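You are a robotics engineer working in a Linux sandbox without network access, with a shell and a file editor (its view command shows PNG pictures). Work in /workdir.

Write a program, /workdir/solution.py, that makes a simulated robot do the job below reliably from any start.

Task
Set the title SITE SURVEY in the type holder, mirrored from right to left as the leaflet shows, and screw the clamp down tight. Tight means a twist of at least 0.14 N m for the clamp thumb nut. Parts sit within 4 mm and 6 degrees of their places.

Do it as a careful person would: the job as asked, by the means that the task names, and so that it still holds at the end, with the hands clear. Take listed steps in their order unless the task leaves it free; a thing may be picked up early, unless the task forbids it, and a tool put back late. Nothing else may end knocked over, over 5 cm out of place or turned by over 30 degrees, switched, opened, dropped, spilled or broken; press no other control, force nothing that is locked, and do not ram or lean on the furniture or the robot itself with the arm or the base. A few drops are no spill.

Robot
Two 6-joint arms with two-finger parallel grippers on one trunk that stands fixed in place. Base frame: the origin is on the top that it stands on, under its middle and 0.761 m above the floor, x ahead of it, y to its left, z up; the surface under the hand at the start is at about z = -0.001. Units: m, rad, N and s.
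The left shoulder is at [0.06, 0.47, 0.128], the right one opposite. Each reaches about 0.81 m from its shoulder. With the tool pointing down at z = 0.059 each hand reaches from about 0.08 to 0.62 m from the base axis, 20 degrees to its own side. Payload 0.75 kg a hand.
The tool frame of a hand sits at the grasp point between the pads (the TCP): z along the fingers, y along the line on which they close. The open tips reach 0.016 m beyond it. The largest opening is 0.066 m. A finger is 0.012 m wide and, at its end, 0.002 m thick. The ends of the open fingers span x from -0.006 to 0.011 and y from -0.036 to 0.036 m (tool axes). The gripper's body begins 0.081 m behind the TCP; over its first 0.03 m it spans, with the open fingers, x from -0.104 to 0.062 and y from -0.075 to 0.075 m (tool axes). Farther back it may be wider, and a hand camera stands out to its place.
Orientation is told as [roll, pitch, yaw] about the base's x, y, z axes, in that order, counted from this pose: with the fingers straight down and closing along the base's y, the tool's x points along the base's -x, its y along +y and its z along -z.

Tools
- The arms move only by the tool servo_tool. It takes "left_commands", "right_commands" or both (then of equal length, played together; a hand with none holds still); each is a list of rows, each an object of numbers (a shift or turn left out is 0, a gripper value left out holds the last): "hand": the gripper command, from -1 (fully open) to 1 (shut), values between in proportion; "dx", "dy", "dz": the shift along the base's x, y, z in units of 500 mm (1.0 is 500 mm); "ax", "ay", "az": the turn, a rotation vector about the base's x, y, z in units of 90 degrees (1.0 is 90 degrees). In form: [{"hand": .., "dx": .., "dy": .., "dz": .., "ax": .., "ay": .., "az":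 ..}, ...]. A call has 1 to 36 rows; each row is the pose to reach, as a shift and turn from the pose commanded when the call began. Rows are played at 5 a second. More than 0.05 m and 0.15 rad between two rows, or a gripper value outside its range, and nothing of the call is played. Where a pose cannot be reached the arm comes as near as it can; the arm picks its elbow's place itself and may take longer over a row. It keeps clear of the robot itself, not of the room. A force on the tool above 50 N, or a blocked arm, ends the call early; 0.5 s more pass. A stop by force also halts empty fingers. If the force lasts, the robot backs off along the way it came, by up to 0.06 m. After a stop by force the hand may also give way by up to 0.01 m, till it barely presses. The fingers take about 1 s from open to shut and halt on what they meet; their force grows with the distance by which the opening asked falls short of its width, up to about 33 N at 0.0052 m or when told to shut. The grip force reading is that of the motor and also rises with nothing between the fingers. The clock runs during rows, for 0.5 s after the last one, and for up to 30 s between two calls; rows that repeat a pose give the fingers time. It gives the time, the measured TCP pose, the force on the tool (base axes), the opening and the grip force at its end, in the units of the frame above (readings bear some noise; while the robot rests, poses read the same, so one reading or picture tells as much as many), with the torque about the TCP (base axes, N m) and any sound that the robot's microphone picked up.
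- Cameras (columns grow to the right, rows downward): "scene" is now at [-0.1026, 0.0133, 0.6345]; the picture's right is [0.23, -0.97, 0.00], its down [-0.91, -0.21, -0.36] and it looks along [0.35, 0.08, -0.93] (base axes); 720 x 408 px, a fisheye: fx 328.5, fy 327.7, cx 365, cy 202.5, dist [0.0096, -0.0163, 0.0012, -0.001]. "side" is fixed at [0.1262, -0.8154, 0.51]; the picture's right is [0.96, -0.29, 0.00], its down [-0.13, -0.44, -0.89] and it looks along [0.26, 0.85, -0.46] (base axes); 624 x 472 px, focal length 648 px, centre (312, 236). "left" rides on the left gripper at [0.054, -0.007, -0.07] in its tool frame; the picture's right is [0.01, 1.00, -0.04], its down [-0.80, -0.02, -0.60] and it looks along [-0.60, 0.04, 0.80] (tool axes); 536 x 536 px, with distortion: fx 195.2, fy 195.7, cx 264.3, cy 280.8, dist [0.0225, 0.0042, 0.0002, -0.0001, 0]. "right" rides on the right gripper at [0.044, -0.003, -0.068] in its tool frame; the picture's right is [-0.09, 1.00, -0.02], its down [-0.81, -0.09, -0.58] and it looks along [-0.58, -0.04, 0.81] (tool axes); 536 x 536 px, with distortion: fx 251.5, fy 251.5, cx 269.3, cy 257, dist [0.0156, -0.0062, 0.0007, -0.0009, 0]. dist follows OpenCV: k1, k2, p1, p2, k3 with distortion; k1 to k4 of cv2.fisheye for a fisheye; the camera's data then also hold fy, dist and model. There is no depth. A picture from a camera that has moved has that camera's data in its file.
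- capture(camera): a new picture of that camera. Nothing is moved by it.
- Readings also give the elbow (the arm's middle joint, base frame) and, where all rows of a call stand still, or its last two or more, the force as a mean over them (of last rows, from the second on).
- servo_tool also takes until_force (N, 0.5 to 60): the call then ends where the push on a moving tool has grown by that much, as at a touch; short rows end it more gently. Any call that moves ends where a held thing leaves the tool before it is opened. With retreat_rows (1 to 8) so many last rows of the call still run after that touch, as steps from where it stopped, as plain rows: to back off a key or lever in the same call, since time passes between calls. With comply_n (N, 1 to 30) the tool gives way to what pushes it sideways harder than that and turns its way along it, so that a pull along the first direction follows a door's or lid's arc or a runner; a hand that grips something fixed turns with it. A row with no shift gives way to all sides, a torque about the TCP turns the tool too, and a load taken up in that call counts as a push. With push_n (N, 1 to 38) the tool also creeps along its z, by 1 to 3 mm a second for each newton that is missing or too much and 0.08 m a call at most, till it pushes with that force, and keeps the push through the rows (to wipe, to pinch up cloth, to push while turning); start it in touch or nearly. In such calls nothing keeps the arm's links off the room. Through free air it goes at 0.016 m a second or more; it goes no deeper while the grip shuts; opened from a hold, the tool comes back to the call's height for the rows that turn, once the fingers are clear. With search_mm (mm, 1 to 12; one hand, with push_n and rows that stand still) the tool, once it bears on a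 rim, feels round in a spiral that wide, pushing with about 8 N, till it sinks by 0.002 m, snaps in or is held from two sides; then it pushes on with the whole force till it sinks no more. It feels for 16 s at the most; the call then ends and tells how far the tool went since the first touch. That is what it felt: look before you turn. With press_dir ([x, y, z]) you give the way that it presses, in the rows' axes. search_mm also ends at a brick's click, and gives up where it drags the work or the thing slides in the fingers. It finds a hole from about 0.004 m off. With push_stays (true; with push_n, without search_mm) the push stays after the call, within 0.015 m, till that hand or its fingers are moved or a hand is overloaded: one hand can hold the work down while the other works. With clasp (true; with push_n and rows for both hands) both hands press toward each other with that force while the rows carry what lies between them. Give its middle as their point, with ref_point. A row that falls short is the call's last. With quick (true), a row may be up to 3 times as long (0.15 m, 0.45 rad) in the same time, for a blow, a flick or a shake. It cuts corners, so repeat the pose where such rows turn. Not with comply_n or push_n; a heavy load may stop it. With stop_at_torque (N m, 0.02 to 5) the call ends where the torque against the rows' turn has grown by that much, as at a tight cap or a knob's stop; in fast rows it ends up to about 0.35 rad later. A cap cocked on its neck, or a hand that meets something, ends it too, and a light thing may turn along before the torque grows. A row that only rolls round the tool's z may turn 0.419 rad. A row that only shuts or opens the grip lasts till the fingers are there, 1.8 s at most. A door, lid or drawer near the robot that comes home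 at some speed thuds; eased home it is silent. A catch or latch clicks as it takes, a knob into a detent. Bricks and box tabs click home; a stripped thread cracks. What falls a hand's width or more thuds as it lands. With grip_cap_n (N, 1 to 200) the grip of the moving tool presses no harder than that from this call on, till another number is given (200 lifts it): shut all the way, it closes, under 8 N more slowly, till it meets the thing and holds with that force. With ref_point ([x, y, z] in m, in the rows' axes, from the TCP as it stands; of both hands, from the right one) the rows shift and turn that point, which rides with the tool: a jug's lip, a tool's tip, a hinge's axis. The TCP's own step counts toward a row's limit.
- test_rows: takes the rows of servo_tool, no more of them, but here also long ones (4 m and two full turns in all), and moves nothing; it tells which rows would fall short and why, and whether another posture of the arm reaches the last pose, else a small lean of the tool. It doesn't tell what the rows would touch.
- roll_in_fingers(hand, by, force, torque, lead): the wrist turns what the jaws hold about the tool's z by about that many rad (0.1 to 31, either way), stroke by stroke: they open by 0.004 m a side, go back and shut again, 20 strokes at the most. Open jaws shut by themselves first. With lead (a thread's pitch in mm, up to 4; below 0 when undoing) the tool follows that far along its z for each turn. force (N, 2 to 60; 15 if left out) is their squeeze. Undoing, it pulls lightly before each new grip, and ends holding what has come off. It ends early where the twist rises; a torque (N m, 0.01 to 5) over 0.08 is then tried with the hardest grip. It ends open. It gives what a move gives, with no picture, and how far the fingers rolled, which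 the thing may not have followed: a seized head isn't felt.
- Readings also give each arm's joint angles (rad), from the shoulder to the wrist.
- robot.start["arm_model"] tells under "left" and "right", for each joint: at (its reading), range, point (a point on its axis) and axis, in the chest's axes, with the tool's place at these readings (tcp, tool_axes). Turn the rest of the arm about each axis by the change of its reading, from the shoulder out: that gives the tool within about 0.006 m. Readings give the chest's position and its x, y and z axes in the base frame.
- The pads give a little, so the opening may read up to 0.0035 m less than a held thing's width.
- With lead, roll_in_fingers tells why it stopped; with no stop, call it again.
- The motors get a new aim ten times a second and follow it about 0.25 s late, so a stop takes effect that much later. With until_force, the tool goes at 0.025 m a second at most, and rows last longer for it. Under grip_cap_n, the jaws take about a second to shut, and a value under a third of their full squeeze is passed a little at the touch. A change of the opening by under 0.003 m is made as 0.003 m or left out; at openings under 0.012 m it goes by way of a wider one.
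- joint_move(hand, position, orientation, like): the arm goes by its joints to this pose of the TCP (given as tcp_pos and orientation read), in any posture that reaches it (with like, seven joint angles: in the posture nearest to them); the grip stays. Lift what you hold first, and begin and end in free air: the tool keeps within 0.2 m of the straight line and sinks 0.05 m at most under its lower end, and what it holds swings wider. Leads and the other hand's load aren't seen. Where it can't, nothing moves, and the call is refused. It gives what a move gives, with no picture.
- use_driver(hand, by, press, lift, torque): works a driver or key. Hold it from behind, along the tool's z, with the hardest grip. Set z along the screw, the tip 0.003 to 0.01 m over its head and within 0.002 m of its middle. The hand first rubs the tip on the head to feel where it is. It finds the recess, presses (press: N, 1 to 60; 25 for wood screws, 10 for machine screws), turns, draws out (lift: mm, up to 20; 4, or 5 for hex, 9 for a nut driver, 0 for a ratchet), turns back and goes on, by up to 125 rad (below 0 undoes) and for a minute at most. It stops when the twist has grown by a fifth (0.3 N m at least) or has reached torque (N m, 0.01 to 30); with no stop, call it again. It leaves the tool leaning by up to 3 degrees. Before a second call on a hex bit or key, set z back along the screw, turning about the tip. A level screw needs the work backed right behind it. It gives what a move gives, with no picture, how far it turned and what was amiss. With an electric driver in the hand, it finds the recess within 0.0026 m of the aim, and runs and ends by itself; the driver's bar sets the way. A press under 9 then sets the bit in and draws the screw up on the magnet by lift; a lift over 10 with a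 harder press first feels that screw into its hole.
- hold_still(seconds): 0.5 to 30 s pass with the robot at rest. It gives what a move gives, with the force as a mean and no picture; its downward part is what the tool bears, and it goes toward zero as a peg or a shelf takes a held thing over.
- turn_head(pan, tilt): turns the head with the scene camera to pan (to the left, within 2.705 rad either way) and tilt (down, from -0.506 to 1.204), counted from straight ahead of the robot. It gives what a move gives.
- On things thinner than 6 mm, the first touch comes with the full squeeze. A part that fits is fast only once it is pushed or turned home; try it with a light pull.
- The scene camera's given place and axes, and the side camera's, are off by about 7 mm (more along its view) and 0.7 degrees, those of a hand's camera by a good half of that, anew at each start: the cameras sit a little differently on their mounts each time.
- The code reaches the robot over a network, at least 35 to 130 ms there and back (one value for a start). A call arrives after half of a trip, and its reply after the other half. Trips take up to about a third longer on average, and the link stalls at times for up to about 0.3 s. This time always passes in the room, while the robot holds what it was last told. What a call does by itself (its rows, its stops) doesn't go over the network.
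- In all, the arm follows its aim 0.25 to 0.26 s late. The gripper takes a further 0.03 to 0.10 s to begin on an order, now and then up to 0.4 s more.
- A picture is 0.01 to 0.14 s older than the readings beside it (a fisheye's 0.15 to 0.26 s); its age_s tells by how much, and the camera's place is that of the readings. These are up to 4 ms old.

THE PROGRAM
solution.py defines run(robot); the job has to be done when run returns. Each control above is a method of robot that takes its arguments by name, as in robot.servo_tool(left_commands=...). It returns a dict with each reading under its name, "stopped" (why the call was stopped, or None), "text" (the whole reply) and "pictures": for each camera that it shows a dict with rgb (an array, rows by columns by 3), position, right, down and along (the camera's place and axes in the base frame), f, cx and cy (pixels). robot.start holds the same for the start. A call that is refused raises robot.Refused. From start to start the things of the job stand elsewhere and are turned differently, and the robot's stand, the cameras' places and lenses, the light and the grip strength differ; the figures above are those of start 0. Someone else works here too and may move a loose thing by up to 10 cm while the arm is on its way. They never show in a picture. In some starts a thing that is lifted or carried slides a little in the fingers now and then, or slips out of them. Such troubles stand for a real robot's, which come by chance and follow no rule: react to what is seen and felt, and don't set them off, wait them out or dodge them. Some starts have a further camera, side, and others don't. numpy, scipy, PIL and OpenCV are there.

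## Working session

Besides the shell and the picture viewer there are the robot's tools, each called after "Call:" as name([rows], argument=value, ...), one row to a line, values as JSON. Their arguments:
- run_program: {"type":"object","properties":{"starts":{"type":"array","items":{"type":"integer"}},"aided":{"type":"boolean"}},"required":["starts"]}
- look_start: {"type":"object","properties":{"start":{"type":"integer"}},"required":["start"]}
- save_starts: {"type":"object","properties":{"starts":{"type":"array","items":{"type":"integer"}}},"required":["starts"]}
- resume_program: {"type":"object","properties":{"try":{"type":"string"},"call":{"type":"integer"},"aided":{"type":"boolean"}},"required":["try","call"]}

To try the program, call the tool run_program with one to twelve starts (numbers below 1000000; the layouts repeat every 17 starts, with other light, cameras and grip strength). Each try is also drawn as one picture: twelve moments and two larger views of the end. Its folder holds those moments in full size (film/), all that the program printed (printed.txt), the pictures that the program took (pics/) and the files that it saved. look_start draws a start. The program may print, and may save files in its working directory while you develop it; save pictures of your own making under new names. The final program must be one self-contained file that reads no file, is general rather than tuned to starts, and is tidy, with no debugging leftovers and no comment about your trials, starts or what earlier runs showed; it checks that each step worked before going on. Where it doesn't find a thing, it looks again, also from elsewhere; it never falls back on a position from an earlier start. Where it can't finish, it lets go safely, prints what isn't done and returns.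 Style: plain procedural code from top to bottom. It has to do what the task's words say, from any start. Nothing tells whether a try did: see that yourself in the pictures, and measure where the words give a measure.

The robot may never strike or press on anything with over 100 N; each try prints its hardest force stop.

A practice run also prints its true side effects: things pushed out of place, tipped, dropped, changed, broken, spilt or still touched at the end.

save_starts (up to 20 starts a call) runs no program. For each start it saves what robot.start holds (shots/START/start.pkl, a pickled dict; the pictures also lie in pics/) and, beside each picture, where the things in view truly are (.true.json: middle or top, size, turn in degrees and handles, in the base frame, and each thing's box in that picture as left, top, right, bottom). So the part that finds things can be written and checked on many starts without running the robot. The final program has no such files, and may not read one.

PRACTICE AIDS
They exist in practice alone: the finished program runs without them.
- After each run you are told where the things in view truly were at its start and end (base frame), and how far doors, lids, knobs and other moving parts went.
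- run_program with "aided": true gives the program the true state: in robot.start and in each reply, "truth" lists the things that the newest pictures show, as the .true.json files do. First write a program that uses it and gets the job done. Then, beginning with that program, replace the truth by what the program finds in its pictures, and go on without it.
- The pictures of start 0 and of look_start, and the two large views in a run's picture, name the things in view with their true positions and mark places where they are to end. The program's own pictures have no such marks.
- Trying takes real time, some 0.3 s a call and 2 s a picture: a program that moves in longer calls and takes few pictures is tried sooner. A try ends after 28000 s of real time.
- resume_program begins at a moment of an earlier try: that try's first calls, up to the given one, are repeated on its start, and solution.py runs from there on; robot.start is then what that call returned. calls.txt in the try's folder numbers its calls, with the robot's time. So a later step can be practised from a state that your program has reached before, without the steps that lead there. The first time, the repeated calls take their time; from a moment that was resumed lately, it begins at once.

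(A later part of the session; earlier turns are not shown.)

```bash
cd /workdir && cat src/e_find.py src/f_plan.py
```

```text
# ---------------------------------------------------------------- finding the parts

def ground_at(place):
    on_mat = MAT_X[0] < place[0] < MAT_X[1] and MAT_Y[0] < place[1] < MAT_Y[1]
    return 0.0 if on_mat else -MAT_THICKNESS


def standing(kind, place, yaw=0.0):
    """The frame of a part that stands upright at this place."""
    return pose([place[0], place[1], ground_at(place) + SIZES[kind][2] / 2], turn(yaw * EZ))


def sight_quality(view, points):
    """Best where the camera looks straight down, and nil where it doesn't see the point."""
    return sample(view['free'], project(view, points)) * np.maximum(unit(view['camera'][:3, 3] - points)[..., 2], 0) ** 6


def best_views(views, place, count):
    around = place + lattice([12, 12, 0], 12)
    qualities = [sight_quality(view, around).min() for view in views]
    return [views[i] for i in np.argsort(qualities)[::-1][:count] if qualities[i] > 0.05]


def level_grid(height):
    """Points, 2 apart and at this height, all over the mat and the table round it."""
    return np.stack(np.meshgrid(np.arange(-270, 200, 2), np.arange(-420, 420, 2), [height], indexing='ij'), -1)[:, :, 0]


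def contrast_of(change):
    return np.hypot(1.6 * change.mean(2), 2 * (change[..., 2] - change[..., 0]))


def overview(views):
    """Two maps as seen from above: how each point's tone differs from its surroundings, and whether it stands out."""
    points = level_grid(12)
    total, weights = 0, 0.02
    for view in views:
        top = sample(blur(view['rgb'], 0.8), project(view, points))
        tone = np.log(top + 30) - np.log(cv2.medianBlur(top.astype(np.uint8), 33) + 30.0)
        weight = cv2.erode(sight_quality(view, points), np.ones((5, 5)))[..., None]
        total = total + weight * np.dstack([tone, np.clip((contrast_of(tone) - 0.15) / 0.35, 0, 1)])
        weights = weights + weight
    return (total / weights)[..., :3], (total / weights)[..., 3]


def spots(job, standing_out):
    """Marks on the map the middles of small things that stand out, other than the known ones."""
    points = level_grid(12)
    boxes = [(part['frame'], SIZES[part['kind']]) for part in known_parts(job)]
    for frame, size in boxes + BAR_RESTS + [(pose(HANDLE[0]), HANDLE[1])]:
        standing_out = standing_out * (distance_to(frame, size, points + (frame[2, 3] - 12) * EZ) > 3)
    bumps = blur(standing_out, 2.5)
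    return (bumps == cv2.dilate(bumps, np.ones((11, 11)))) & (bumps > 0.25)


FACE_HALF = 13


@functools.cache
def face_patterns():
    """The letters' faces at every turn and the nut's top, a pixel to the millimetre, with their masks."""
    x, y = np.mgrid[-FACE_HALF:FACE_HALF + 1, -FACE_HALF:FACE_HALF + 1].reshape(2, -1)
    labels, shades, masks = [(NUT, 0.0)], [np.tanh(np.hypot(x, y) - BORE)], [np.hypot(x, y) < SIZES[NUT][0] / 2 - 1.5]
    for kind in GLYPHS:
        for yaw in np.radians(np.arange(0, 360, 10)):
            up, left = x * np.cos(yaw) + y * np.sin(yaw), y * np.cos(yaw) - x * np.sin(yaw)
            labels.append((kind, yaw))
            shades.append(-np.tanh(glyph_distance(kind, up, left)))
            masks.append((np.abs(up) < BODY / 2 - 1.2) & (np.abs(left) < WIDTHS[kind] / 2 - 0.9))
    masks = np.array(masks, np.float32)
    shades = masks * (shades - (shades * masks).sum(1, keepdims=True) / masks.sum(1, keepdims=True))
    return labels, unit(shades).astype(np.float32).T, masks.T


def read_face(view, place, reach=10):
    """Which letter or nut stands upright near this place: its kind, its frame, and the likeness."""
    labels, shades, masks = face_patterns()
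    shifts = lattice([reach + FACE_HALF] * 2 + [0], 1).reshape(2 * (reach + FACE_HALF) + 1, -1, 3)
    middle = np.r_[place[:2], ground_at(place) + TYPE_HEIGHT]
    top = sample(view['rgb'][..., 0], project(view, middle + shifts))
    windows = np.lib.stride_tricks.sliding_window_view(top - top.mean(), (2 * FACE_HALF + 1,) * 2).reshape(-1, len(masks))
    areas = masks.sum(0)
    likeness = windows @ shades / np.sqrt(windows ** 2 @ masks - (windows @ masks) ** 2 / areas + 25 * areas)
    evidence = -np.sqrt(areas) * np.log(1 - np.maximum(likeness, 0) ** 2)
    where, which = np.unravel_index(evidence.argmax(), evidence.shape)
    kind, yaw = labels[which]
    pixel = project(view, middle + lattice([reach, reach, 0], 1)[where])
    return kind, standing(kind, on_level(view, pixel, ground_at(place) + SIZES[kind][2])[0], yaw), likeness[where, which]


def upright_part(views, place):
    """The letter, nut or spacer that stands upright near this place, or None."""
    views = best_views(views, place, 3)
    if not views:
        return None
    kind, frame, likeness = max((read_face(view, place) for view in views[:2]), key=lambda found: found[2])
    frame, share = fit(views, edges_of(kind), frame)
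    if likeness > 0.84 and share > (0.62 if kind in ORDER or likeness < 0.92 else 0.4):
        return {'kind': kind, 'frame': frame}
    frames = frames_around(standing(SPACER, place), lattice([7.5, 7.5, 0], 1.5), np.radians(np.arange(0, 180, 10)))
    frame, share = search(views, edges_of(SPACER), frames)
    top = sample(views[0]['rgb'], project(views[0], apply(frame, lattice([8, 3, 0], 1) + SIZES[SPACER] / 2 * EZ)))
    if share > 0.66 and top.std(0).max() < 15 and brassiness(top.mean(0)) < 0.3:
        return {'kind': SPACER, 'frame': frame}
    return None


def random_rests(size, place, floors, count=40000):
    """Frames of a box that rests near this place on one of these floors, half of them flat on a face."""
    chance = np.random.default_rng(0)
    axes = Rotation.from_quat(chance.normal(size=(count, 4))).as_matrix()
    faces = chance.choice(Rotation.create_group('O').as_matrix(), count // 2)
    axes[::2] = Rotation.from_rotvec(np.outer(chance.uniform(0, np.pi, count // 2), EZ)).as_matrix() @ faces
    frames = np.tile(np.eye(4), (count, 1, 1))
    frames[:, :3, :3] = axes
    frames[:, :2, 3] = place[:2] + chance.normal(0, 5, (count, 2))
    frames[:, 2, 3] = chance.choice(floors, count) + np.abs(axes[:, 2]) @ size / 2
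    return frames


def glyph_likeness(views, kind, frame):
    """How well the view that faces a letter best shows its raised glyph; None if no view faces it."""
    face = lattice([BODY / 2 - 1.5, WIDTHS[kind] / 2 - 1, 0], 0.5) + (TYPE_HEIGHT / 2 - RELIEF) * EZ
    sights = [unit(apply(inverse(frame), view['camera'][:3, 3]) - face.mean(0)) for view in views]
    sight, view = max(zip(sights, views), key=lambda pair: pair[0][2])
    if sight[2] < 0.15:
        return None
    seen = sample(view['rgb'][..., 0], project(view, apply(frame, face + lattice([0, 0, 1], 0.5)[:, None])))
    passing = np.linspace(face, face + RELIEF * sight / sight[2], 6)
    shade = -np.tanh(glyph_distance(kind, passing[..., 0], passing[..., 1]).min(0))
    return np.max(np.mean(seen * (shade - shade.mean()), 1) / (shade.std() * np.hypot(seen.std(1), 12)))


def tumbled_part(views, place, kind, floors):
    """The best fit of this letter, spacer or nut in any attitude: its frame and a measure of trust."""
    relief = RELIEF * EZ * (kind in GLYPHS)
    size = SIZES[kind] - relief
    edges = tumbled_nut_edges() if kind == NUT else box_edges(-size / 2, size / 2)
    body, share = search(views, edges, random_rests(size, place, floors), FREELY, 12)
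    DEBUG('tumbled', repr(kind), share, DEBUG_offset(np.eye(4), body))
    if kind == NUT:
        return pose(body[:3, 3], turn(np.arctan2(body[1, 2], body[0, 2]) * EZ) @ turn(tilt_of(body) * EY)), share
    if kind == SPACER:
        colour = np.mean([sample(view['rgb'], project(view, body[None, :3, 3]))[0] for view in views], 0)
        return body, share * (brassiness(colour) < 0.3)
    frames = [body @ pose(axes=turn(quarters * np.pi / 2 * EY)) @ way @ pose(relief / 2)
              for quarters in range(4) for way in (np.eye(4), HALF_TURN)]
    likeness = [glyph_likeness(views, kind, frame) or 0.3 for frame in frames]
    DEBUG('tumbled', kind, share, np.round(likeness, 2))
    return frames[np.argmax(likeness)], share + 0.3 * (max(likeness) - 0.3)


def seek_holder(views, expected):
    frames = frames_around(expected, lattice([4, 4, 0], 1), np.radians(np.arange(-2, 2.1, 1)))
    frame, share = search(best_views(views, expected[:3, 3], 4), edges_of(HOLDER), frames)
    DEBUG('holder', share, DEBUG_offset(np.eye(4), frame))
    if share < 0.45:
        raise Mishap('the type holder was not found')
    return frame


def darkest_strip(views, left_out):
    """The frame of the darkest strip of the bar's size that lies before the robot and beside this box."""
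    points = level_grid(14)[20:, 60:-60]
    total, weights = 0, 0.02
    for view in views:
        dark = ~view['mat'] & (view['rgb'][..., 2] < np.median(view['rgb'][view['mat'], 2]))
        weight = sight_quality(view, points)
        total, weights = total + weight * sample(dark.astype(np.float32), project(view, points)), weights + weight
    dark = total / weights * (distance_to(*left_out, points) > 0)
    around, yaws, matches = np.dstack(np.mgrid[-90:91:2, -90:91:2]), np.radians(np.arange(-90, 90, 5)), []
    for yaw in yaws:
        beyond = np.max(np.abs(around @ turn(yaw * EZ)[:2, :2]) - SIZES[BAR][:2] / 2, 2)
        matches.append(cv2.filter2D(dark, -1, 1.5 * (beyond < 0) - 0.5 * (beyond < 10), borderType=cv2.BORDER_CONSTANT))
    which, row, column = np.unravel_index(np.argmax(matches), np.shape(matches))
    return pose(points[row, column] - SIZES[BAR][2] / 2 * EZ, turn(yaws[which] * EZ))


def seek_bar(job, views):
    """The bar lies on the mat, perhaps with one end on a rest, or else anyhow on the holder.
    Gives it in a list, which is empty if it is not found."""
    for rough, roll in ((darkest_strip(views, (shifted(job['holder'], 50 * EX), (190, 220, 100))), 0),
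                        (job['holder'] @ pose([STUD_X - BORE_X, 0, STUD_TOP + 3]), 0.15),
                        (darkest_strip(views, (shifted(job['holder'], 60 * EX), (160, 220, 100))), 0.25)):
        near = [view for end in apply(rough, bore_mouths(BAR)) for view in best_views(views, end, 3)]
        frames = np.vstack([frames_around(rough @ pose(axes=turn(angle * EY)), lattice([6, 6, 3], 1.5) * [1, 1, 2],
                                          np.radians(np.arange(-6, 6.1, 1.5))) for angle in {-roll, 0, roll}])
        freedom = np.vstack([FREELY[[0, 1, 2, 5]], np.c_[np.zeros((2, 3)), rough[:3, :2].T * [[0.1], [roll]]]])
        fits = [search(near, edges_of(BAR), frames @ way, freedom) for way in (np.eye(4), HALF_TURN)]
        frame, share = max(fits, key=lambda found: found[1])
        DEBUG('bar', [round(float(f[1]), 2) for f in fits], DEBUG_offset(np.eye(4), frame), np.degrees(tilt_of(frame)))
        if share > 0.6:
            return [{'kind': BAR, 'frame': frame}]
    return []


def distance_to(frame, size, points):
    """How far points lie outside a box; negative inside it."""
    beyond = np.abs(apply(inverse(frame), points)) - np.asarray(size) / 2
    return np.linalg.norm(np.maximum(beyond, 0), axis=-1) + np.minimum(beyond.max(-1), 0)


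def brassiness(rgb):
    return np.log((rgb[..., :2].min(-1) + 10) / (rgb[..., 2] + 10))


def prominence(views, place):
    """How clearly a place differs from its surroundings on all sides."""
    angles = np.linspace(0, 2 * np.pi, 24, endpoint=False)
    middles = place + np.vstack([np.zeros(3), 26 * np.c_[np.cos(angles), np.sin(angles), 0 * angles]])
    scores = [0]
    for view in best_views(views, place, 3):
        tones = np.log(sample(view['rgb'], project(view, middles[:, None] + lattice([4, 4, 0], 2))).mean(1) + 30)
        scores.append(np.percentile(np.linalg.norm(tones[1:] - tones[0], axis=1), 15))
    return np.median(scores)


def take_stock(job, views):
    """Lists the loose parts that stand upright. Gives the spots where something else may lie, first
    those that are prominent and were not there at the first look."""
    job['holder'] = seek_holder(among(job, views), job['holder'])
    job['parts'] = seek_bar(job, views) if BAR in ORDER[len(job['mounted']):] else []
    tones, standing_out = overview(views)
    for point in level_grid(12)[spots(job, standing_out)]:
        part = upright_part(views, point + ground_at(point) * EZ)
        if part and is_vacant(job, part['frame'][:3, 3]) and not over_holder(job, part['frame'][:3, 3]):
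            job['parts'].append(part)
    others = spots(job, standing_out)
    strays = [point + ground_at(point) * EZ for point in level_grid(12)[others]]
    prominences = [prominence(views, place) for place in strays]
    novelty = contrast_of(blur(tones - job.setdefault('first_tones', tones), 1.5))[others]
    job['unknown'] = [place for place, value in zip(strays, prominences) if value > 0.45]
    DEBUG('stock', ' '.join('%s(%d,%d)' % (p['kind'], *p['frame'][:2, 3]) for p in job['parts']))
    DEBUG('strays', len(strays), ' '.join('%.2f+%.2f(%d,%d)' % (prominences[i], novelty[i], *strays[i][:2]) for i in np.argsort(-(novelty + 0.3) * prominences)[:6]), 'missing', missing(job))
    return [strays[i] for i in np.argsort(-(novelty + 0.3) * prominences)]


def over_holder(job, place):
    return distance_to(job['holder'], (np.ptp(PLATE_X) + 6, 2 * PLATE_END + 6, 200), place) < 0


def known_parts(job):
    """The loose parts and those that sit on the holder."""
    return job['parts'] + [{'kind': kind, 'frame': job['holder'] @ seat} for kind, seat in zip(ORDER, job['mounted'])]


def obstacles(job, part=None):
    """Boxes round all known things but this part."""
    boxes = SURROUNDINGS + [(job['holder'] @ pose(middle), size) for middle, size in HOLDER_BOXES]
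    return boxes + [(other['frame'], SIZES[other['kind']]) for other in known_parts(job) if other is not part]


def floors_near(job, place):
    """The heights of the things on which a part may rest near this place."""
    tops = [frame[2, 3] + np.abs(frame[2, :3]) @ size / 2 for frame, size in obstacles(job)
            if distance_to(frame, size, np.r_[place[:2], frame[2, 3]]) < 15]
    return np.unique(np.round([top for top in tops if top < 40]))


def covered_letters(job, views):
    """The places of those letters in the row whose faces do not show: something may lie on them."""
    frames = [(kind, job['holder'] @ seat) for kind, seat in zip(TITLE, job['mounted']) if kind in GLYPHS]
    return [frame[:3, 3] for kind, frame in frames if all(
        glyph_likeness([view], kind, near) < 0.7
        for view in best_views(views, frame[:3, 3], 1) for near in frames_around(frame, lattice([1, 2, 0], 1)))]


def among(job, views, part=None):
    """The views, told of all that may hide this part."""
    return [dict(view, boxes=obstacles(job, part)) for view in views]


def is_vacant(job, place):
    """Whether a place lies outside all known things."""
    return all(distance_to(*box, place) > 2 for box in obstacles(job))


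def is_near(place, others):
    return any(np.linalg.norm(place[:2] - other[:2]) < 10 for other in others)


def missing(job, wanted=ORDER):
    """The kinds of which fewer parts are known than are wanted."""
    known = [part['kind'] for part in known_parts(job)]
    return [kind for kind in dict.fromkeys(wanted) if known.count(kind) < wanted.count(kind)]


# ---------------------------------------------------------------- choosing grips

TRAVEL_HEIGHT = 58.0
SLIGHT_LEANS = np.radians(np.arange(-16, 17, 4))
# Points on a shut finger, and on the fingers' rail, the camera and the bracket opposite it.
FINGER_HULL = np.array([(x, y, TIP_Z - back) for back in (0, 3, 6, 10, 15, 22, 30, 40, 50, 60)
                        for x in np.linspace(TIP_X[0] - 0.36 * back, TIP_X[1] + 0.3 * back, 3 + back // 8)
                        for y in (0.085 * back, 0.5 + 0.5 * back)])
HAND_HULL = np.array([(x, y, z) for x, z, half in ((-25, -73, 75), (22, -73, 75), (52, -71, 12), (63, -84, 12), (-114, -125, 28),
                                                   (-104, -103, 28), (-85, -110, 28), (-65, -118, 28))
                      for y in np.linspace(-half, half, 2 + half // 8)])
BODY_MARGIN = 7.0


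def finger_hull(gap):
    """Points on the outside of the fingers."""
    return np.vstack([(FINGER_HULL + gap / 2 * EY) * [1, side, 1] for side in (-1, 1)])


def width_in(kind, grip):
    return SIZES[kind] @ grip[:3, 1] ** 2


def top_of(kind, frame):
    return apply(frame, upper_side(frame) * SIZES[kind] / 2)


def has_room(arm, kind, frame, grip, opening, boxes, margin):
    """Whether a hand that closes on a part like this keeps off the boxes, and its camera sees past them."""
    scale, tool = arm['cal'][SCALE], frame @ grip
    fingers = np.vstack([finger_hull(gap * scale) for gap in np.linspace(width_in(kind, grip), opening, 3)])
    hull = apply(tool, np.vstack([fingers, HAND_HULL]) / scale)
    margins = margin + BODY_MARGIN * (np.arange(len(hull)) >= len(fingers))
    return (unhidden({'camera': tool @ mount_of(arm, arm['cal']), 'boxes': boxes}, top_of(kind, frame)[None])[0]
            and all((distance_to(*box, hull) > margins).all() for box in boxes))


def raised(arm, tool, height=TRAVEL_HEIGHT):
    """The tool pose, lifted till the fingertips are at this height."""
    return shifted(tool, max(height - apply(tool, TIP_Z / arm['cal'][SCALE] * EZ)[2], 0) * EZ)


def lean_of(tool):
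    return np.pi - tilt_of(tool)


def strain(arm, tool):
    """How awkward it is to work at this pose; infinite where the arm can't. A stretched arm is unsteady."""
    if lean_of(tool) > 0.88:
        return np.inf
    margin = min(joint_margin(arm, tool), joint_margin(arm, shifted(tool, 25 * EZ)))
    if margin < 0.03:
        return np.inf
    stretch = 0.12 / np.sin((joints_for(arm, tool)[2] - CRANK) / 2)
    return lean_of(tool) * (0.3 + lean_of(tool)) + stretch + 0.6 * max(0.25 - margin, 0)


def grip_on(arm, closing, approach, point, across=np.mean(TIP_X)):
    """The tool's pose in a part's frame when the fingertips meet at this point of the part."""
    axes = np.array([np.cross(closing, approach), closing, approach]).T
    return pose(point, axes) @ pose(np.array([-across, 0, -TIP_Z]) / arm['cal'][SCALE])


def best_move(job, part, options, frame=None, margin=1.5):
    """The easiest of the options (arm, grip, goal, extra cost) for which the hand has room; or None.
    With a frame, the part is thought to lie there."""
    frame = part['frame'] if frame is None else frame
    boxes, ranked = obstacles(job, part), []
    for arm, grip, goal, extra in options:
        cost = extra + strain(arm, frame @ grip)
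        if cost < np.inf:
            ranked.append((cost + strain(arm, goal @ grip), arm, grip, goal))
    for cost, arm, grip, goal in sorted(ranked, key=lambda option: option[0]):
        width = width_in(part['kind'], grip)
        if cost < np.inf and has_room(arm, part['kind'], goal, grip, width + 7, boxes, margin):
            for opening in width + np.array([16, 11, 4 + 2 * margin]):
                if has_room(arm, part['kind'], frame, grip, opening, boxes, margin):
                    return {'part': part, 'arm': arm, 'grip': grip, 'goal': goal, 'width': width,
                            'opening': opening, 'cost': cost}
    return None


def setting_options(job, kind, slot):
    """Grips across a piece's body that clear the holder's wall and the piece set before it."""
    _, width, height = SIZES[kind]
    options = []
    for goal in [slot, slot @ HALF_TURN] if kind in 'SI ' else [slot]:
        aside = max(6.8 - width / 2, 0) * goal[1, :3]
        for arm, closing, lean in itertools.product(job['arms'], (EX, -EX), SLIGHT_LEANS):
            point = aside + (WALL_TOP - FLOOR + 3 - height / 2 + 5 * abs(lean)) * EZ
            grip = grip_on(arm, closing, turn(lean * EX) @ -EZ, point)
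            options.append((arm, grip, goal, 0.1 * (goal @ grip)[1, 0]))
    return options


def bar_options(job, goal):
    """Grips across the bar's middle; a shallow one serves where it has come to lie beside the type."""
    return [(arm, grip_on(arm, closing, turn(lean * EX) @ -EZ, height * EZ), goal, height)
            for arm, closing, lean, height in itertools.product(job['arms'], (EX, -EX), SLIGHT_LEANS, (0.5, 1.6))]


def nut_options(job, goal):
    """Grips from any side that end with the camera in front of the holder."""
    options = []
    for arm, yaw, lean in itertools.product(job['arms'], np.radians(np.arange(0, 360, 30)), SLIGHT_LEANS):
        about = pose(axes=turn(yaw * EZ))
        options.append((arm, about @ grip_on(arm, EY, turn(lean * EY) @ -EZ, 3 * EZ), goal @ inverse(about), 0))
    return options


def shifting_options(job, kind, frame, goals):
    """Any grips that bring a part from this frame to one of the goals; one from face to foot comes last."""
    closings = [turn(yaw * EZ) @ EX for yaw in np.radians(np.arange(0, 360, 30 if kind == NUT else 90))] + [EZ, -EZ]
    middle = (kind == NUT) * (COLLAR_TOP + SIZES[NUT][2] / 2) / 2 * EZ
    options = []
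    for closing, lean in itertools.product(closings, np.radians(np.arange(-180, 180, 5))):
        approach = turn(lean * closing) @ (EX if closing[2] else -EZ)
        if abs(frame[2, :3] @ closing) < 0.5 and frame[2, :3] @ approach < -0.64 and SIZES[kind] @ closing ** 2 < 40:
            for arm, goal in itertools.product(job['arms'], goals):
                slants = np.arccos(np.clip([-frame[2, :3] @ approach, -goal[2, :3] @ approach], -1, 1))
                if slants.max() < 0.88 and slants.sum() < np.arccos(min(goal[2, :3] @ frame[2, :3], 1)) + 0.7:
                    grip = grip_on(arm, closing, approach, middle + 2.3 * slants[0] * frame[2, :3])
                    options.append((arm, grip, goal, slants @ slants + abs(closing[2])))
    return options


def free_spots(job, part):
    """Places on the mat with room for a part, those that both arms reach most easily first."""
    room = SIZES[part['kind']].max() / 2 + 18.5
    boxes = obstacles(job, part)[2:] + [(pose(place), (20, 20, 20)) for place in job['unknown']]
    places = lattice([140, 300, 0], 10)
    space = np.min([distance_to(frame, size, places + 10 * EZ) for frame, size in boxes], 0)
    shoulders = [base_to_mat(pose(shoulder_of(arm)), arm['cal'])[:2, 3] for arm in job['arms']]
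    farther = np.max([np.linalg.norm(places[:, :2] - shoulder, axis=1) for shoulder in shoulders], 0)
    cost = np.maximum(farther * job['arms'][0]['cal'][SCALE], 540) - 2 * np.minimum(space, room + 15)
    chosen = []
    for index in np.argsort(cost):
        if space[index] > room and all(np.linalg.norm(places[index] - other) > 45 for other in chosen):
            chosen.append(places[index])
    return chosen


def resting_frames(kind, place, ups):
    """Frames of a part that rests at this place with one of these of its axes pointing up."""
    frames = []
    for up, yaw in itertools.product(ups, np.radians(np.arange(0, 360, 45))):
        aside = np.roll(up, 1)
        axes = turn(yaw * EZ) @ [aside, np.cross(up, aside), up]
        frames.append(pose([place[0], place[1], SIZES[kind] @ np.abs(up) / 2], axes))
    return frames


def upper_side(frame):
    """That axis of a part which points most nearly up."""
    return max((EX, EY, EZ, -EX, -EY, -EZ), key=lambda axis: frame[2, :3] @ axis)


def freeing_move(job, part):
    """A move to a free spot for a part that is in the way or hemmed in, or None. If need be it is gripped
    nearer to its top or its sides, and with less room to spare."""
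    kind, up = part['kind'], upper_side(part['frame'])
    goals = [goal for place in free_spots(job, part)[:2] for goal in resting_frames(kind, place, [up])[::4]]
    rises = np.linspace(0, SIZES[kind] @ np.abs(up) / 2 - 3 - RELIEF * max(up[2], 0), 3)
    options = [(arm, shifted(grip, rise * part['frame'][2, :3] + aside * grip[:3, 0]), goal, cost + (rise + abs(aside)) / 4)
               for arm, grip, goal, cost in shifting_options(job, kind, part['frame'], goals)
               for rise in rises for aside in (0, -4, 4)]
    return best_move(job, part, options) or best_move(job, part, options, margin=0.3)


def staging_move(job, part, options):
    """A move to a free spot that brings a part nearer to being taken by one of the options: it is
    turned face up by a quarter turn, or else laid where that can be done."""
    kind, up = part['kind'], upper_side(part['frame'])
    for place in free_spots(job, part)[:5]:
        if up[2] < 0:
            better = resting_frames(kind, place, (EX, EY, -EX, -EY))
        else:
            better = [goal for goal in resting_frames(kind, place, [EZ]) if best_move(job, part, options, goal)]
        move = best_move(job, part, shifting_options(job, kind, part['frame'], better))
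        if not move:
            handier = [goal for goal in resting_frames(kind, place, [up])
                       if best_move(job, part, shifting_options(job, kind, goal, better), goal)]
            move = best_move(job, part, shifting_options(job, kind, part['frame'], handier))
        if move:
            return move
    return freeing_move(job, part)
```

```bash
cd /workdir && cat src/g_handle.py src/i_main.py
```

```text
# ---------------------------------------------------------------- looking around

def travel(arm, tool, gap=None, height=TRAVEL_HEIGHT):
    """Lifts the hand and brings it over a pose, once the other arm is out of the way."""
    park(arm['other'])
    arm['busy'] = True
    now = tool_pose(arm)
    way = [raised(arm, now, height)] * int(raised(arm, now, height)[2, 3] > now[2, 3] + 5)
    go(arm, *way, raised(arm, tool, height), gap=gap)


def park(arm):
    if arm['busy']:
        go(arm, raised(arm, tool_pose(arm), 90), tool_pose(arm, arm['parked']), speed=45)
        arm['busy'] = False


def survey(arm, shift):
    """Pictures of this arm's half of the mat; they also calibrate the arm."""
    views = []
    for x, y in ((-50, 320), (80, 320), (115, 190), (75, 55), (10, 190), (-50, 60), (-160, 40), (-105, 180),
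                 (-170, 190), (-160, 310)):
        travel(arm, pose(np.array([x, y * arm['side'], 150]) + shift, TOOL_DOWN), FULL_GAP)
        views.append(look(arm))
    anchor_grid(arm, views)
    if not sum(find_fingertips(arm, view) for view in views[:4]):
        raise Mishap('the %s camera does not show its fingertips' % arm['name'])
    for view in views:
        prepare(view, view['camera'] @ inverse(mount_of(arm, arm['cal'])))
        DEBUG_view(arm, dict(view, survey=True))
    DEBUG('cal', arm['cal'][:5], np.degrees(arm['cal'][5:14]), arm['cal'][14:17])
    return views


def look_from(job, arm, place, yaw):
    """A close, slanting view of a place; at no yaw the camera is on the robot's side of it."""
    axes = turn(yaw * EZ) @ TOOL_DOWN
    travel(arm, pose(place + 25 * axes[:, 0], axes), FULL_GAP, 60 if over_holder(job, place) else 45)
    return look(arm)


def nearest_arm(job, place):
    return max(job['arms'], key=lambda arm: joints_for(arm, pose(place, TOOL_DOWN))[2])


def inspect(job, place):
    """Looks at a place from all sides, and lists a missing part that lies there."""
    arm = nearest_arm(job, place)
    straight = joints_for(arm, pose(place, TOOL_DOWN))[5]
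    views = among(job, [look_from(job, arm, place, arm['side'] * (roll - straight)) for roll in (2.4, 1.2, 0, -1.2, -2.4)])
    part, trust = upright_part(views, place), 0.0
    if part is None or len(floors_near(job, place)) > 2:
        fits = [(*tumbled_part(views, place, kind, floors_near(job, place)), kind)
                for kind in missing(job, ORDER + list(SPARE_LETTERS)) if kind != BAR]
        frame, trust, kind = max(fits, key=lambda found: found[1], default=(None, 0.0, None))
        part = {'kind': kind, 'frame': frame} if trust > 0.6 else None
    DEBUG('inspect', place, trust, part and (part['kind'], DEBUG_offset(np.eye(4), part['frame']), DEBUG_truth(arm, part['frame'])))
    if part and is_vacant(job, part['frame'][:3, 3]):
        job['parts'].append(part)
    else:
        job['clutter'].append(place)


def look_around(job):
    """Finds the holder and the upright parts anew, each time from somewhat other places. Gives the
    places where others may lie: first where they were seen last, and those searched before at the end."""
    shift = min(job['surveys'], 1) * turn(2.4 * job['surveys'] * EZ) @ [15, 0, -15]
    job['surveys'] += 1
    views, earlier = [], job['parts']
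    for arm in sorted(job['arms'], key=lambda arm: not arm['busy']):
        views += survey(arm, shift)
    job['parts'] = []
    strays = [place for place in take_stock(job, views)
              if joints_for(nearest_arm(job, place), pose(place, TOOL_DOWN))[2] < JOINT_HIGH[2] - 0.05]
    lost = [np.r_[part['frame'][:2, 3], FLOOR + 10] for part in earlier if part['kind'] in missing(job)]
    strays.sort(key=lambda place: is_near(place, job['clutter']) - is_near(place, lost))
    DEBUG('covered', covered_letters(job, views))
    return covered_letters(job, views)[:2] + strays[:1] + [place for place in lost if over_holder(job, place)] + strays[1:]


def refit_holder(job, views):
    """The holder has a little play between its stops."""
    frame, share = fit(among(job, views), edges_of(HOLDER), job['holder'], LEVEL / [5, 5, 1, 1, 1, 30], (2, 1, 0.6))
    DEBUG('refit', share, DEBUG_offset(np.eye(4), frame))
    if share > 0.4:
        job['holder'] = frame


# ---------------------------------------------------------------- handling

GRIP_FORCE, FULL_FORCE = 20, 200


def relocate(job, arm, part, reach, turns=(0, -0.08, 0.08)):
    """Looks at a part from close by and corrects its frame."""
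    views = among(job, [look(arm)], part)
    frames = frames_around(part['frame'], lattice([reach, reach, 0], 1), turns)
    frame, share = search(views, part_edges(part), frames, LEVEL, 2)
    DEBUG('relocate', repr(part['kind']), share, DEBUG_offset(part['frame'], frame))
    if share < (0.3 if over_holder(job, frame[:3, 3]) else 0.5):
        raise Mishap('the part %r is no longer where it was' % part['kind'])
    if share > 0.5:
        part['frame'] = frame


def in_fingers(tool, shift, pitch):
    """How a held part may move: it slides between the pads and pivots about the line they close on."""
    axes = tool[:3, :3].T
    return np.block([[axes * [[shift / 2], [0.3], [shift]], 0 * axes], [0 * axes, axes * [[0.01], [pitch], [0.01]]]])


def pick_up(job, move):
    """Grips a part, anew if the hand sinks or rises while the fingers close, and notes how it sits in them."""
    arm, part, scale = move['arm'], move['part'], move['arm']['cal'][SCALE]
    force, tolerance = (FULL_FORCE, 1.0) if part['kind'] == BAR else (GRIP_FORCE, 1.7)
    DEBUG('MOVE', repr(part['kind']), arm['name'], 'cost', move['cost'], 'lean', np.degrees([lean_of(part['frame'] @ move['grip']), lean_of(move['goal'] @ move['grip'])]), 'j3', np.array([joints_for(arm, f @ move['grip'])[2] for f in (part['frame'], move['goal'])]), 'opening', move['opening'], part['frame'][:3, 3], 'to', move['goal'][:3, 3])
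    travel(arm, part['frame'] @ move['grip'], move['opening'] * scale)
    relocate(job, arm, part, 4)
    go(arm, shifted(part['frame'] @ move['grip'], 1.5 * EZ), speed=20)
    for attempt in range(5):
        if attempt:
            relax(arm, move['opening'] * scale)
        relocate(job, arm, part, 2)
        settle(arm, part['frame'] @ move['grip'], (0.9, 0.9, 0.6 * tolerance))
        relax(arm, 0, grip_cap_n=force)
        DEBUG('gripped', arm['gap'] / scale, move['width'], arm['reply'][arm['name'] + '_grasp_force'], DEBUG_offset(part['frame'] @ move['grip'], tool_pose(arm)))
        if abs(offset(tool_pose(arm), part['frame'] @ move['grip'])[2]) < tolerance + 0.1 * attempt:
            break
    if not -4.5 < arm['gap'] / scale - move['width'] < 1.5:
        raise Mishap('the fingers did not close on the part %r' % part['kind'])
    view = look(arm)
    frames = frames_around(part['frame'], lattice([2, 2, 0], 1))
    frame, share = search(among(job, [view], part), part_edges(part), frames, FREELY * [0.3, 0.3, 0.03, 0.03, 0.03, 0.1], 2)
    DEBUG('seat', share, DEBUG_offset(inverse(move['grip']), inverse(view['tool']) @ frame), 'moved', DEBUG_offset(part['frame'], frame))
    if share < 0.3:
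        raise Mishap('the part %r is not seen between the fingers' % part['kind'])
    arm['held'] = {'part': part, 'seat': inverse(view['tool']) @ frame, 'gap': arm['gap'], 'share': share,
                   'origin': frame, 'edges': part_edges(part)}


def check_hold(job, arm):
    """Looks how the part sits in the fingers now. Gives the view."""
    held, part = arm['held'], arm['held']['part']
    view, = among(job, [look(arm)], part)
    tool = view['tool']
    part['frame'] = tool @ held['seat']
    if arm['gap'] < held['gap'] - 5:
        raise Mishap('the part %r slipped out of the fingers' % part['kind'])
    frame, share = fit([view], held['edges'], part['frame'], in_fingers(tool, 0.5, 0.015), (1.5, 1, 0.6))
    if share < 0.8 * held['share']:
        frames = np.array([tool @ pose(shift + TIP_Z * EZ, turn(pitch * EY)) @ pose(-TIP_Z * EZ) @ held['seat']
                           for shift in lattice([8, 0, 8], 1) for pitch in np.radians(np.arange(-24, 25, 4))])
        slid = search([view], held['edges'], frames, in_fingers(tool, 3, 0.1), 5)
        DEBUG('slid?', share, slid[1], DEBUG_offset(held['seat'], inverse(tool) @ slid[0]))
        if slid[1] > max(share + 0.12, 0.55):
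            frame, share = slid
    DEBUG('hold', share, DEBUG_offset(held['seat'], inverse(view['tool']) @ frame), 'at', DEBUG_offset(np.eye(4), frame), 'gap', arm['gap'], DEBUG_truth(arm, frame))
    if share < 0.3:
        raise Mishap('the part %r has shifted in the fingers' % part['kind'])
    part['frame'], held['seat'] = frame, inverse(tool) @ frame
    return view


def carrying(arm, frame):
    """The tool pose that brings the held part to this frame."""
    return frame @ inverse(arm['held']['seat'])


def held_frame(arm):
    return tool_pose(arm) @ arm['held']['seat']


def let_go(arm, wider):
    play(arm, [arm['aim']], gap=arm['gap'] + wider)
    arm['held'] = None
    go(arm, raised(arm, tool_pose(arm)), speed=15)


def put_down(job, arm, goal):
    part = arm['held']['part']
    travel(arm, carrying(arm, goal))
    check_hold(job, arm)
    go(arm, carrying(arm, shifted(goal, 8 * EZ)), speed=20)
    check_hold(job, arm)
    go(arm, carrying(arm, shifted(goal, -1 * EZ)), speed=4, free=False)
    for _ in range(3):
        DEBUG('down', DEBUG_offset(goal, held_frame(arm)))
        if held_frame(arm)[2, 3] > goal[2, 3] + 0.6:
            nudge(arm, carrying(arm, shifted(goal, -1 * EZ)), free=False)
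    part['frame'] = pose(np.r_[held_frame(arm)[:2, 3], goal[2, 3]], goal[:3, :3])
    let_go(arm, 10)
    relocate(job, arm, part, 4, (0, np.pi) if tilt_of(goal) < 0.1 else (0,))


def drag_clear(job, part):
    """Presses the shut fingers on a part and draws it to where it has most room."""
    body = apply(part['frame'], lattice([1, 1, 1], 0.25) * SIZES[part['kind']] / 2)

    def room(way):
        spaces = np.min([distance_to(*box, np.linspace(body + 4 * way, body + 16 * way, 4)) for box in obstacles(job, part)[2:]], 0)
        return np.minimum(spaces, 15).mean() + 5 * min(spaces.min(), -1)

    yaw = max(np.radians(np.arange(0, 360, 15)), key=lambda yaw: room(turn(yaw * EZ) @ EY))
    top, way = top_of(part['kind'], part['frame']), turn(yaw * EZ) @ EY
    arm = nearest_arm(job, top)
    tool = min((pose(top, turn(angle * EZ) @ TOOL_DOWN) for angle in (yaw, yaw + np.pi)), key=lambda tool: strain(arm, tool))
    DEBUG('DRAG', repr(part['kind']), top, way)
    travel(arm, tool, 4)
    go(arm, shifted(tool, 5 * EZ), speed=15)
    go(arm, shifted(tool, -3 * EZ), shifted(tool, 16 * way - 3 * EZ), speed=3, free=False)
    DEBUG('dragged', DEBUG_offset(tool, tool_pose(arm)), arm['reply'][arm['name'] + '_contact_force'])
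    go(arm, raised(arm, tool_pose(arm)), speed=15)


def shift_part(job, part, move):
    if not move:
        drag_clear(job, part)
        raise Mishap('the part %r had to be dragged clear' % part['kind'])
    pick_up(job, move)
    put_down(job, move['arm'], move['goal'])


def fetch(job, options):
    """Picks up the next part by one of these options, after standing it up or bringing it into reach."""
    kind = ORDER[len(job['mounted'])]
    parts = [part for part in job['parts'] if part['kind'] == kind]
    parts = [part for part in parts if over_holder(job, part['frame'][:3, 3])] or parts
    if not parts:
        raise Mishap('the part %r was not found' % kind)
    for _ in range(7):
        moves = [move for move in (best_move(job, part, options) for part in parts) if move]
        if moves:
            move = min(moves, key=lambda move: move['cost'])
            pick_up(job, move)
            return move['arm'], move['goal']
        part = min(parts, key=lambda part: tilt_of(part['frame']))
        shift_part(job, part, staging_move(job, part, options))
    raise Mishap('the part %r could not be brought into reach' % kind)


# ---------------------------------------------------------------- the job

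def start_job(robot, job):
    """Parks both arms and finds the mat roughly."""
    arms = [new_arm(robot, name) for name in ('left', 'right')]
    for arm, other in zip(arms, arms[::-1]):
        joint_move(arm, arm['parked'])
        arm.update(other=other, busy=False, held=None)
    origin, yaw, scale = find_mat(robot)
    for arm in arms:
        arm['cal'][ORIGIN], arm['cal'][YAW], arm['cal'][SCALE] = origin, yaw, scale
    job['arms'] = arms


def next_step(job):
    count = len(job['mounted'])
    fallen = [part for part in job['parts'] if over_holder(job, part['frame'][:3, 3])]
    if any(part['kind'] not in ORDER[count:count + 1] for part in fallen):
        uppermost = max(fallen, key=lambda part: part['frame'][2, 3])
        shift_part(job, uppermost, freeing_move(job, uppermost))
    elif count < len(TITLE):
        set_piece(job)
    elif count == len(TITLE):
        lay_bar(job)
    elif ORDER[:count].count(NUT) == job['tight']:
        start_nut(job)
    else:
        tighten_nut(job)


def set_aside(job, arm):
    """Puts the held part down on the nearest free spot, the way up that it is."""
    part, frame = arm['held']['part'], held_frame(arm)
    level = turn(np.cross(frame[:3, :3] @ upper_side(frame), EZ)) @ frame[:3, :3]
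    height = SIZES[part['kind']] @ np.abs(upper_side(frame)) / 2
    goals = [pose(place + height * EZ, level) for place in free_spots(job, part)]
    if part['kind'] == BAR or not goals:
        goals = [arm['held']['origin']]
    put_down(job, arm, min(goals, key=lambda goal: strain(arm, carrying(arm, goal)) + np.linalg.norm(goal - frame) / 500))


def free_hands(job):
    """Lets go safely of what a hand holds and lifts it clear."""
    for arm in job['arms']:
        if arm['busy']:
            note(arm, arm['robot'].hold_still(seconds=0.5))
            if arm['held']:
                arm['held']['part']['frame'] = held_frame(arm)
            if arm['held'] and arm['gap'] > arm['held']['gap'] - 3:
                try:
                    set_aside(job, arm)
                except Mishap as mishap:
                    print('While putting a part aside:', mishap)
            let_go(arm, 8)
            joint_move(arm, aim_for(arm, joints_for(arm, within_reach(arm, raised(arm, tool_pose(arm), 100))), np.zeros(6)))


def take_bearings(job):
    """Finds all parts. The piece set last may have been knocked, and a missing part may have come
    to rest in its place or have tumbled."""
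    places = look_around(job)
    if 0 < len(job['mounted']) <= len(TITLE):
        last = apply(job['holder'], job['mounted'].pop()[:3, 3])
        if not is_seated(job, nearest_arm(job, last)):
            places.insert(0, last)
    count = len(job['mounted'])
    if count < len(ORDER):
        near = [part for part in job['parts'] if part['kind'] == ORDER[count] and over_holder(job, part['frame'][:3, 3])]
        if near or ORDER[count] in missing(job):
            is_seated(job, nearest_arm(job, seat_of(count)[:3, 3]), *near[:1])
    for place in places[:6]:
        if set(missing(job)) - {BAR} and not is_near(place, [part['frame'][:3, 3] for part in job['parts']]):
            inspect(job, place)


def work(robot, job):
    """Does step after step. After a mishap it frees the hands and looks at everything anew."""
    mishaps = []
    while len(mishaps) < 20 and mishaps.count(len(job['mounted']) + job['tight']) < 6:
        try:
            free_hands(job)
            take_bearings(job)
            while job['tight'] < ORDER.count(NUT):
                DEBUG_checkpoint(job)
                next_step(job)
            return
        except (Mishap, robot.Refused) as mishap:
            print('Looking again, because', mishap)
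            mishaps.append(len(job['mounted']) + job['tight'])
            DEBUG('MISHAP', mishap)
            DEBUG_checkpoint(job)
    raise Failure('a step went wrong too often')
```

```bash
cd /workdir && cat src/h_clamp.py src/x_drop.py
```

```text
# ---------------------------------------------------------------- the title

def seat_of(index):
    """Where a part belongs in the holder's frame. The title runs from right to left."""
    size = SIZES[ORDER[index]]
    if ORDER[index] == NUT:
        return pose([STUD_X, (-1) ** index * STUD_Y, FLOOR + SIZES[BAR][2] + size[2] / 2])
    if ORDER[index] == BAR:
        return pose([STUD_X - BORE_X, 0, FLOOR + size[2] / 2])
    edge = sum(SIZES[kind][1] for kind in TITLE[:index]) - CHANNEL_END
    return pose([WALL_X, edge, FLOOR] + size * [-0.5, 0.5, 0.5])


def is_seated(job, arm, part=None):
    """Looks from two sides whether the next part sits in its place, and if so counts it as mounted."""
    kind, seat = ORDER[len(job['mounted'])], seat_of(len(job['mounted']))
    way, most = {BAR: (EZ, 1.5), NUT: (EZ, 9)}.get(kind, (EY, 5))
    place = apply(job['holder'], seat[:3, 3])
    yaws = {BAR: (-1.5, 1.5), NUT: (-0.8, 0), SPACER: (-2, -0.6)}.get(kind, (-1.5, -0.6))
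    views = [look_from(job, arm, place + (kind == BAR) * 50 * yaw * EY, yaw) for yaw in yaws]
    refit_holder(job, views)
    home = job['holder'] @ seat
    frames = frames_around(home, np.outer(np.arange(-2, most + 6, 0.5), way))
    frame, share = search(among(job, views, part), edges_of(kind, True), frames, np.diag(np.r_[0.2 + 5 * way, [0.005] * 3]), 2)
    slack = offset(home, frame)[:3] @ way
    DEBUG('SET', repr(kind), share, DEBUG_offset(home, frame), kind in GLYPHS and glyph_likeness(views, kind, frame), DEBUG_truth(None, frame))
    if share < 0.45 or not -2.5 < slack < most or kind in GLYPHS and glyph_likeness(views, kind, frame) < 0.7:
        return False
    job['parts'] = [other for other in job['parts'] if other is not part]
    job['mounted'].append(shifted(seat, slack * way))
    return True


def set_piece(job):
    """Lowers the next piece into the channel and pushes it against the wall and the row. The last
    one first packs the row to make room for itself."""
    count = len(job['mounted'])
    slack = max(job['mounted'][-1][1, 3] - seat_of(count - 1)[1, 3], 0) if count else 0
    arm, slot = fetch(job, setting_options(job, TITLE[count], job['holder'] @ seat_of(count)))
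    part, seat, side = arm['held']['part'], inverse(job['holder']) @ slot, slack + 5

    def beside(x, y, z):
        return carrying(arm, job['holder'] @ shifted(seat, [x, y, z]))

    def height():
        DEBUG('step', DEBUG_offset(job['holder'] @ seat, held_frame(arm)), arm['reply'][arm['name'] + '_contact_force'])
        return held_frame(arm)[2, 3] - slot[2, 3]

    travel(arm, beside(-2.5, side, 30))
    check_hold(job, arm)
    settle(arm, beside(-2.5, side, 30), (1.5, 1.5, 4))
    for _ in range(4):
        go(arm, beside(-2.5, side, 14), speed=10)
        refit_holder(job, [check_hold(job, arm)])
        if count == len(TITLE) - 1:
            go(arm, beside(-2.5, -2, 14), speed=3, free=False)
            side = 1
            DEBUG('packed', slack, height())
        settle(arm, beside(-2.5, side, 14), (1, max(side / 3, 0.7), 3))
        go(arm, beside(-2.5, side, 4), beside(2, side, 2.5), speed=3, free=False)
        if height() < 7.5:
            go(arm, beside(2, side, -2), speed=3, free=False)
        if height() < 1.5:
            break
    else:
        raise Mishap('the piece %r did not go into the channel' % part['kind'])
    go(arm, beside(1, -2.5, -1), speed=3, free=False)
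    DEBUG('pushed', height())
    part['frame'] = slot
    let_go(arm, 7.5)
    if not is_seated(job, arm, part):
        raise Mishap('the piece %r does not stand in its place' % part['kind'])


# ---------------------------------------------------------------- the clamp

STROKE_END = 2.6
TIGHT_TWIST = 0.26


def over_stud(job, axes):
    """The frame in which the next part, turned like this, just touches the studs' tips."""
    count = len(job['mounted'])
    return job['holder'] @ pose([STUD_X, seat_of(count)[1, 3], STUD_TOP], axes) @ pose(-bore_mouths(ORDER[count]).mean(0))


def lower_onto_stud(job, arm, axes, depth):
    """Lines the held part up with the studs and lowers it till they reach this far into it."""
    part = arm['held']['part']

    def sunk(frame):
        return STUD_TOP - apply(frame, bore_mouths(part['kind']))[:, 2].max()

    travel(arm, carrying(arm, over_stud(job, axes)), height=52)
    check_hold(job, arm)
    for _ in range(5):
        go(arm, carrying(arm, shifted(over_stud(job, axes), 6 * EZ)), speed=10)
        refit_holder(job, [check_hold(job, arm)])
        entry = over_stud(job, axes)
        settle(arm, carrying(arm, shifted(entry, 3 * EZ)), (0.5, 0.5, 1.5))
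        for push in (1, 2, 3, 4, 4, 4):
            nudge(arm, carrying(arm, shifted(entry, -(push + np.clip(sunk(held_frame(arm)), 0, depth - 2)) * EZ)), free=False)
            DEBUG('lower', sunk(held_frame(arm)), DEBUG_offset(entry, held_frame(arm)), arm['reply'][arm['name'] + '_contact_force'])
            if sunk(held_frame(arm)) > depth:
                break
        check_hold(job, arm)
        if sunk(part['frame']) > depth - 0.8 and tilt_of(inverse(entry) @ part['frame']) < 0.13:
            return
    raise Mishap('the part %r did not go onto the stud' % part['kind'])


def lay_bar(job):
    """Lays the bar over both studs, with its nose toward the type. The nose is tipped up, so that
    the studs are well in before the finger behind it meets the type; then the bar slides down them."""
    tipped = turn(-0.13 * EY)
    arm, _ = fetch(job, bar_options(job, shifted(over_stud(job, tipped), 3 * EZ)))
    part = arm['held']['part']
    lower_onto_stud(job, arm, tipped, 2.4)
    part['frame'] = job['holder'] @ seat_of(len(job['mounted']))
    let_go(arm, 5)
    if not is_seated(job, arm, part):
        raise Mishap('the bar does not lie flat on the holder')


def start_nut(job):
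    """Puts a nut on its stud and starts it on the thread."""
    arm, goal = fetch(job, nut_options(job, over_stud(job, np.eye(3))))
    part, axes = arm['held']['part'], goal[:3, :3]
    lower_onto_stud(job, arm, axes, 4)
    turning = [over_stud(job, turn(-0.125 * step * EZ) @ axes) for step in range(12)]
    go(arm, *[carrying(arm, shifted(frame, -7.5 * EZ)) for frame in turning], free=False)
    DEBUG('started', DEBUG_offset(goal, held_frame(arm)), arm['reply'][arm['name'] + '_contact_force'])
    relax(arm)
    let_go(arm, 9)
    if not is_seated(job, arm, part):
        raise Mishap('the nut does not sit on its stud')


def around_nut(arm, nut, roll):
    """The tool pose that has the nut in the middle of the pads and the wrist over the stud. The roll
    of the last joint counts clockwise."""
    grip = grip_on(arm, EY, unit(np.array([np.mean(TIP_X), 0, -HAND - TIP_Z])), 4 * EZ)
    return nut @ pose(axes=turn(-(roll + arm['side'] * joints_for(arm, nut @ grip)[5]) * EZ)) @ grip


def roll_to(arm, nut, roll):
    """Rolls the hand round the nut. Gives the twist that it reads then, the joint's friction included."""
    now = -arm['side'] * arm['q'][5]
    rolls = np.linspace(now, roll, int(abs(roll - now) / 0.4) + 2)[1:]
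    play(arm, [aim_for(arm, joints_for(arm, around_nut(arm, nut, each)), np.zeros(6)) for each in rolls], quick=True)
    return arm['reply'][arm['name'] + '_torque'][2]


def nut_on_stud(job, arm):
    """The frame of the nut that was put on last, from a new picture."""
    frames = frames_around(job['holder'] @ shifted(seat_of(len(job['mounted']) - 1), 5 * EZ), lattice([1, 1, 7], 1))
    nut, share = search([look(arm)], edges_of(NUT), frames, FREELY[:3] * [0.1, 0.1, 1, 0, 0, 0], 2)
    DEBUG('nut', nut[2, 3], share, DEBUG_offset(job['holder'] @ seat_of(len(job['mounted']) - 1), nut)[:2], DEBUG_truth(arm, nut))
    if share < 0.45:
        job['mounted'].pop()
        raise Mishap('the nut is not seen on its stud')
    return nut


def twist_nut(arm, nut, friction):
    """One stroke in short steps, which ends when the nut holds. Gives the twist on the nut at its end."""
    roll, twist, resisted = -STROKE_END, 0, 0
    while roll < STROKE_END - 0.2 and twist < TIGHT_TWIST and resisted < 6:
        roll += 0.1 if twist > 0.08 else 0.3
        twist = roll_to(arm, nut, roll) - friction
        resisted += twist > 0.08
        DEBUG(' twist', roll, twist, arm['gap'])
    return twist


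def tighten_nut(job):
    """Runs the nut down stroke by stroke, near the bar in short steps, till it takes the full twist."""
    seat = seat_of(len(job['mounted']) - 1)
    seated = job['holder'] @ seat
    arm = nearest_arm(job, seated[:3, 3])
    opening = (SIZES[NUT][0] + 9) * arm['cal'][SCALE]
    travel(arm, around_nut(arm, seated, 0), opening)
    above = shifted(seated, tool_pose(arm)[:3, 3] - around_nut(arm, seated, 0)[:3, 3])
    friction = np.median([roll_to(arm, above, roll) for roll in np.arange(1, 6) * 0.3])
    roll_to(arm, above, -STROKE_END)
    go(arm, shifted(around_nut(arm, nut_on_stud(job, arm), -STROKE_END), 2 * EZ), speed=10)
    for _ in range(16):
        nut, twist = nut_on_stud(job, arm), 0
        height = nut[2, 3] - seated[2, 3]
        settle(arm, around_nut(arm, nut, -STROKE_END), (1.2, 1.2, 1.2))
        relax(arm, 0, grip_cap_n=GRIP_FORCE if height > 2.6 else FULL_FORCE)
        DEBUG(' grip', apply(inverse(tool_pose(arm)), nut[:3, 3]).round(1), arm['gap'], friction)
        if arm['gap'] < SIZES[NUT][0] * arm['cal'][SCALE] - 4.5:
            raise Mishap('the fingers did not close on the nut')
        if height > 2.6:
            roll_to(arm, shifted(nut, -(2.5 if height > 6 else 1) * EZ), STROKE_END)
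            DEBUG(' stroke', arm['reply'][arm['name'] + '_torque'][2])
        else:
            twist = twist_nut(arm, nut, friction)
        relax(arm, opening)
        if twist >= TIGHT_TWIST:
            go(arm, raised(arm, tool_pose(arm)), speed=15)
            job['mounted'][-1] = seat
            job['tight'] += 1
            return
        roll_to(arm, nut, -STROKE_END)
    raise Mishap('the nut did not come tight')


DROP = {'arm': None, 'done': set(), 'rng': None, 'p': 0.8}
class DEBUG_Dropper(DEBUG_Spy):
    def servo_tool(self, **kw):
        arm = DROP['arm']
        if arm is None:
            DBG['calls'] += 1
            return self.robot.servo_tool(**kw)
        DROP['arm'] = None
        key = arm['name'] + '_commands'; rows = kw[key]; rng = DROP['rng']
        n = len(rows)
        k = int(rng.integers(max(n - 7, 1), n)) if rng.random() < 0.75 else int(rng.integers(1, n))
        rows = (rows + rows[-1:] * 3)[:k + 3]
        rows = [dict(r, hand=float(1 - 2 * (arm['gap'] + 6) / FULL_GAP)) if i >= k else r for i, r in enumerate(rows)]
        DBG['calls'] += 2
        self.robot.servo_tool(**{key: rows})
        r = self.robot.servo_tool(**{key: [{'hand': 1.0, 'dz': 0.02}] })
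        DEBUG('DROPPED', repr(arm['held']['part']['kind']), k, n)
        r['stopped'] = 'test drop'
        return r
DEBUG_travel = travel
def travel(arm, tool, gap=None, height=TRAVEL_HEIGHT):
    park(arm['other'])
    if arm.get('held'):
        key = (len(DROP['job']['mounted']), arm['held']['part']['kind'])
        if key not in DROP['done'] and over_holder(DROP['job'], tool[:3, 3]):
            DROP['done'].add(key)
            if DROP['rng'].random() < DROP['p']: DROP['arm'] = arm
    DEBUG_travel(arm, tool, gap, height)

def run(robot):
    robot = DEBUG_Dropper(robot)
    DROP['rng'] = np.random.default_rng(int(abs(robot.start['left_tcp_pos'][0]) * 1e6))
    job = DROP['job'] = {'arms': [], 'holder': np.eye(4), 'parts': [], 'unknown': [], 'clutter': [], 'mounted': [], 'tight': 0, 'surveys': 0}
    try:
        start_job(robot, job)
        work(robot, job)
        print('done')
    except Failure as failure:
        print('Not done:', failure, len(job['mounted']), job['tight'])
        free_hands(job)
    finally:
        DEBUG_end()
    for arm in job['arms']:
        park(arm)
```

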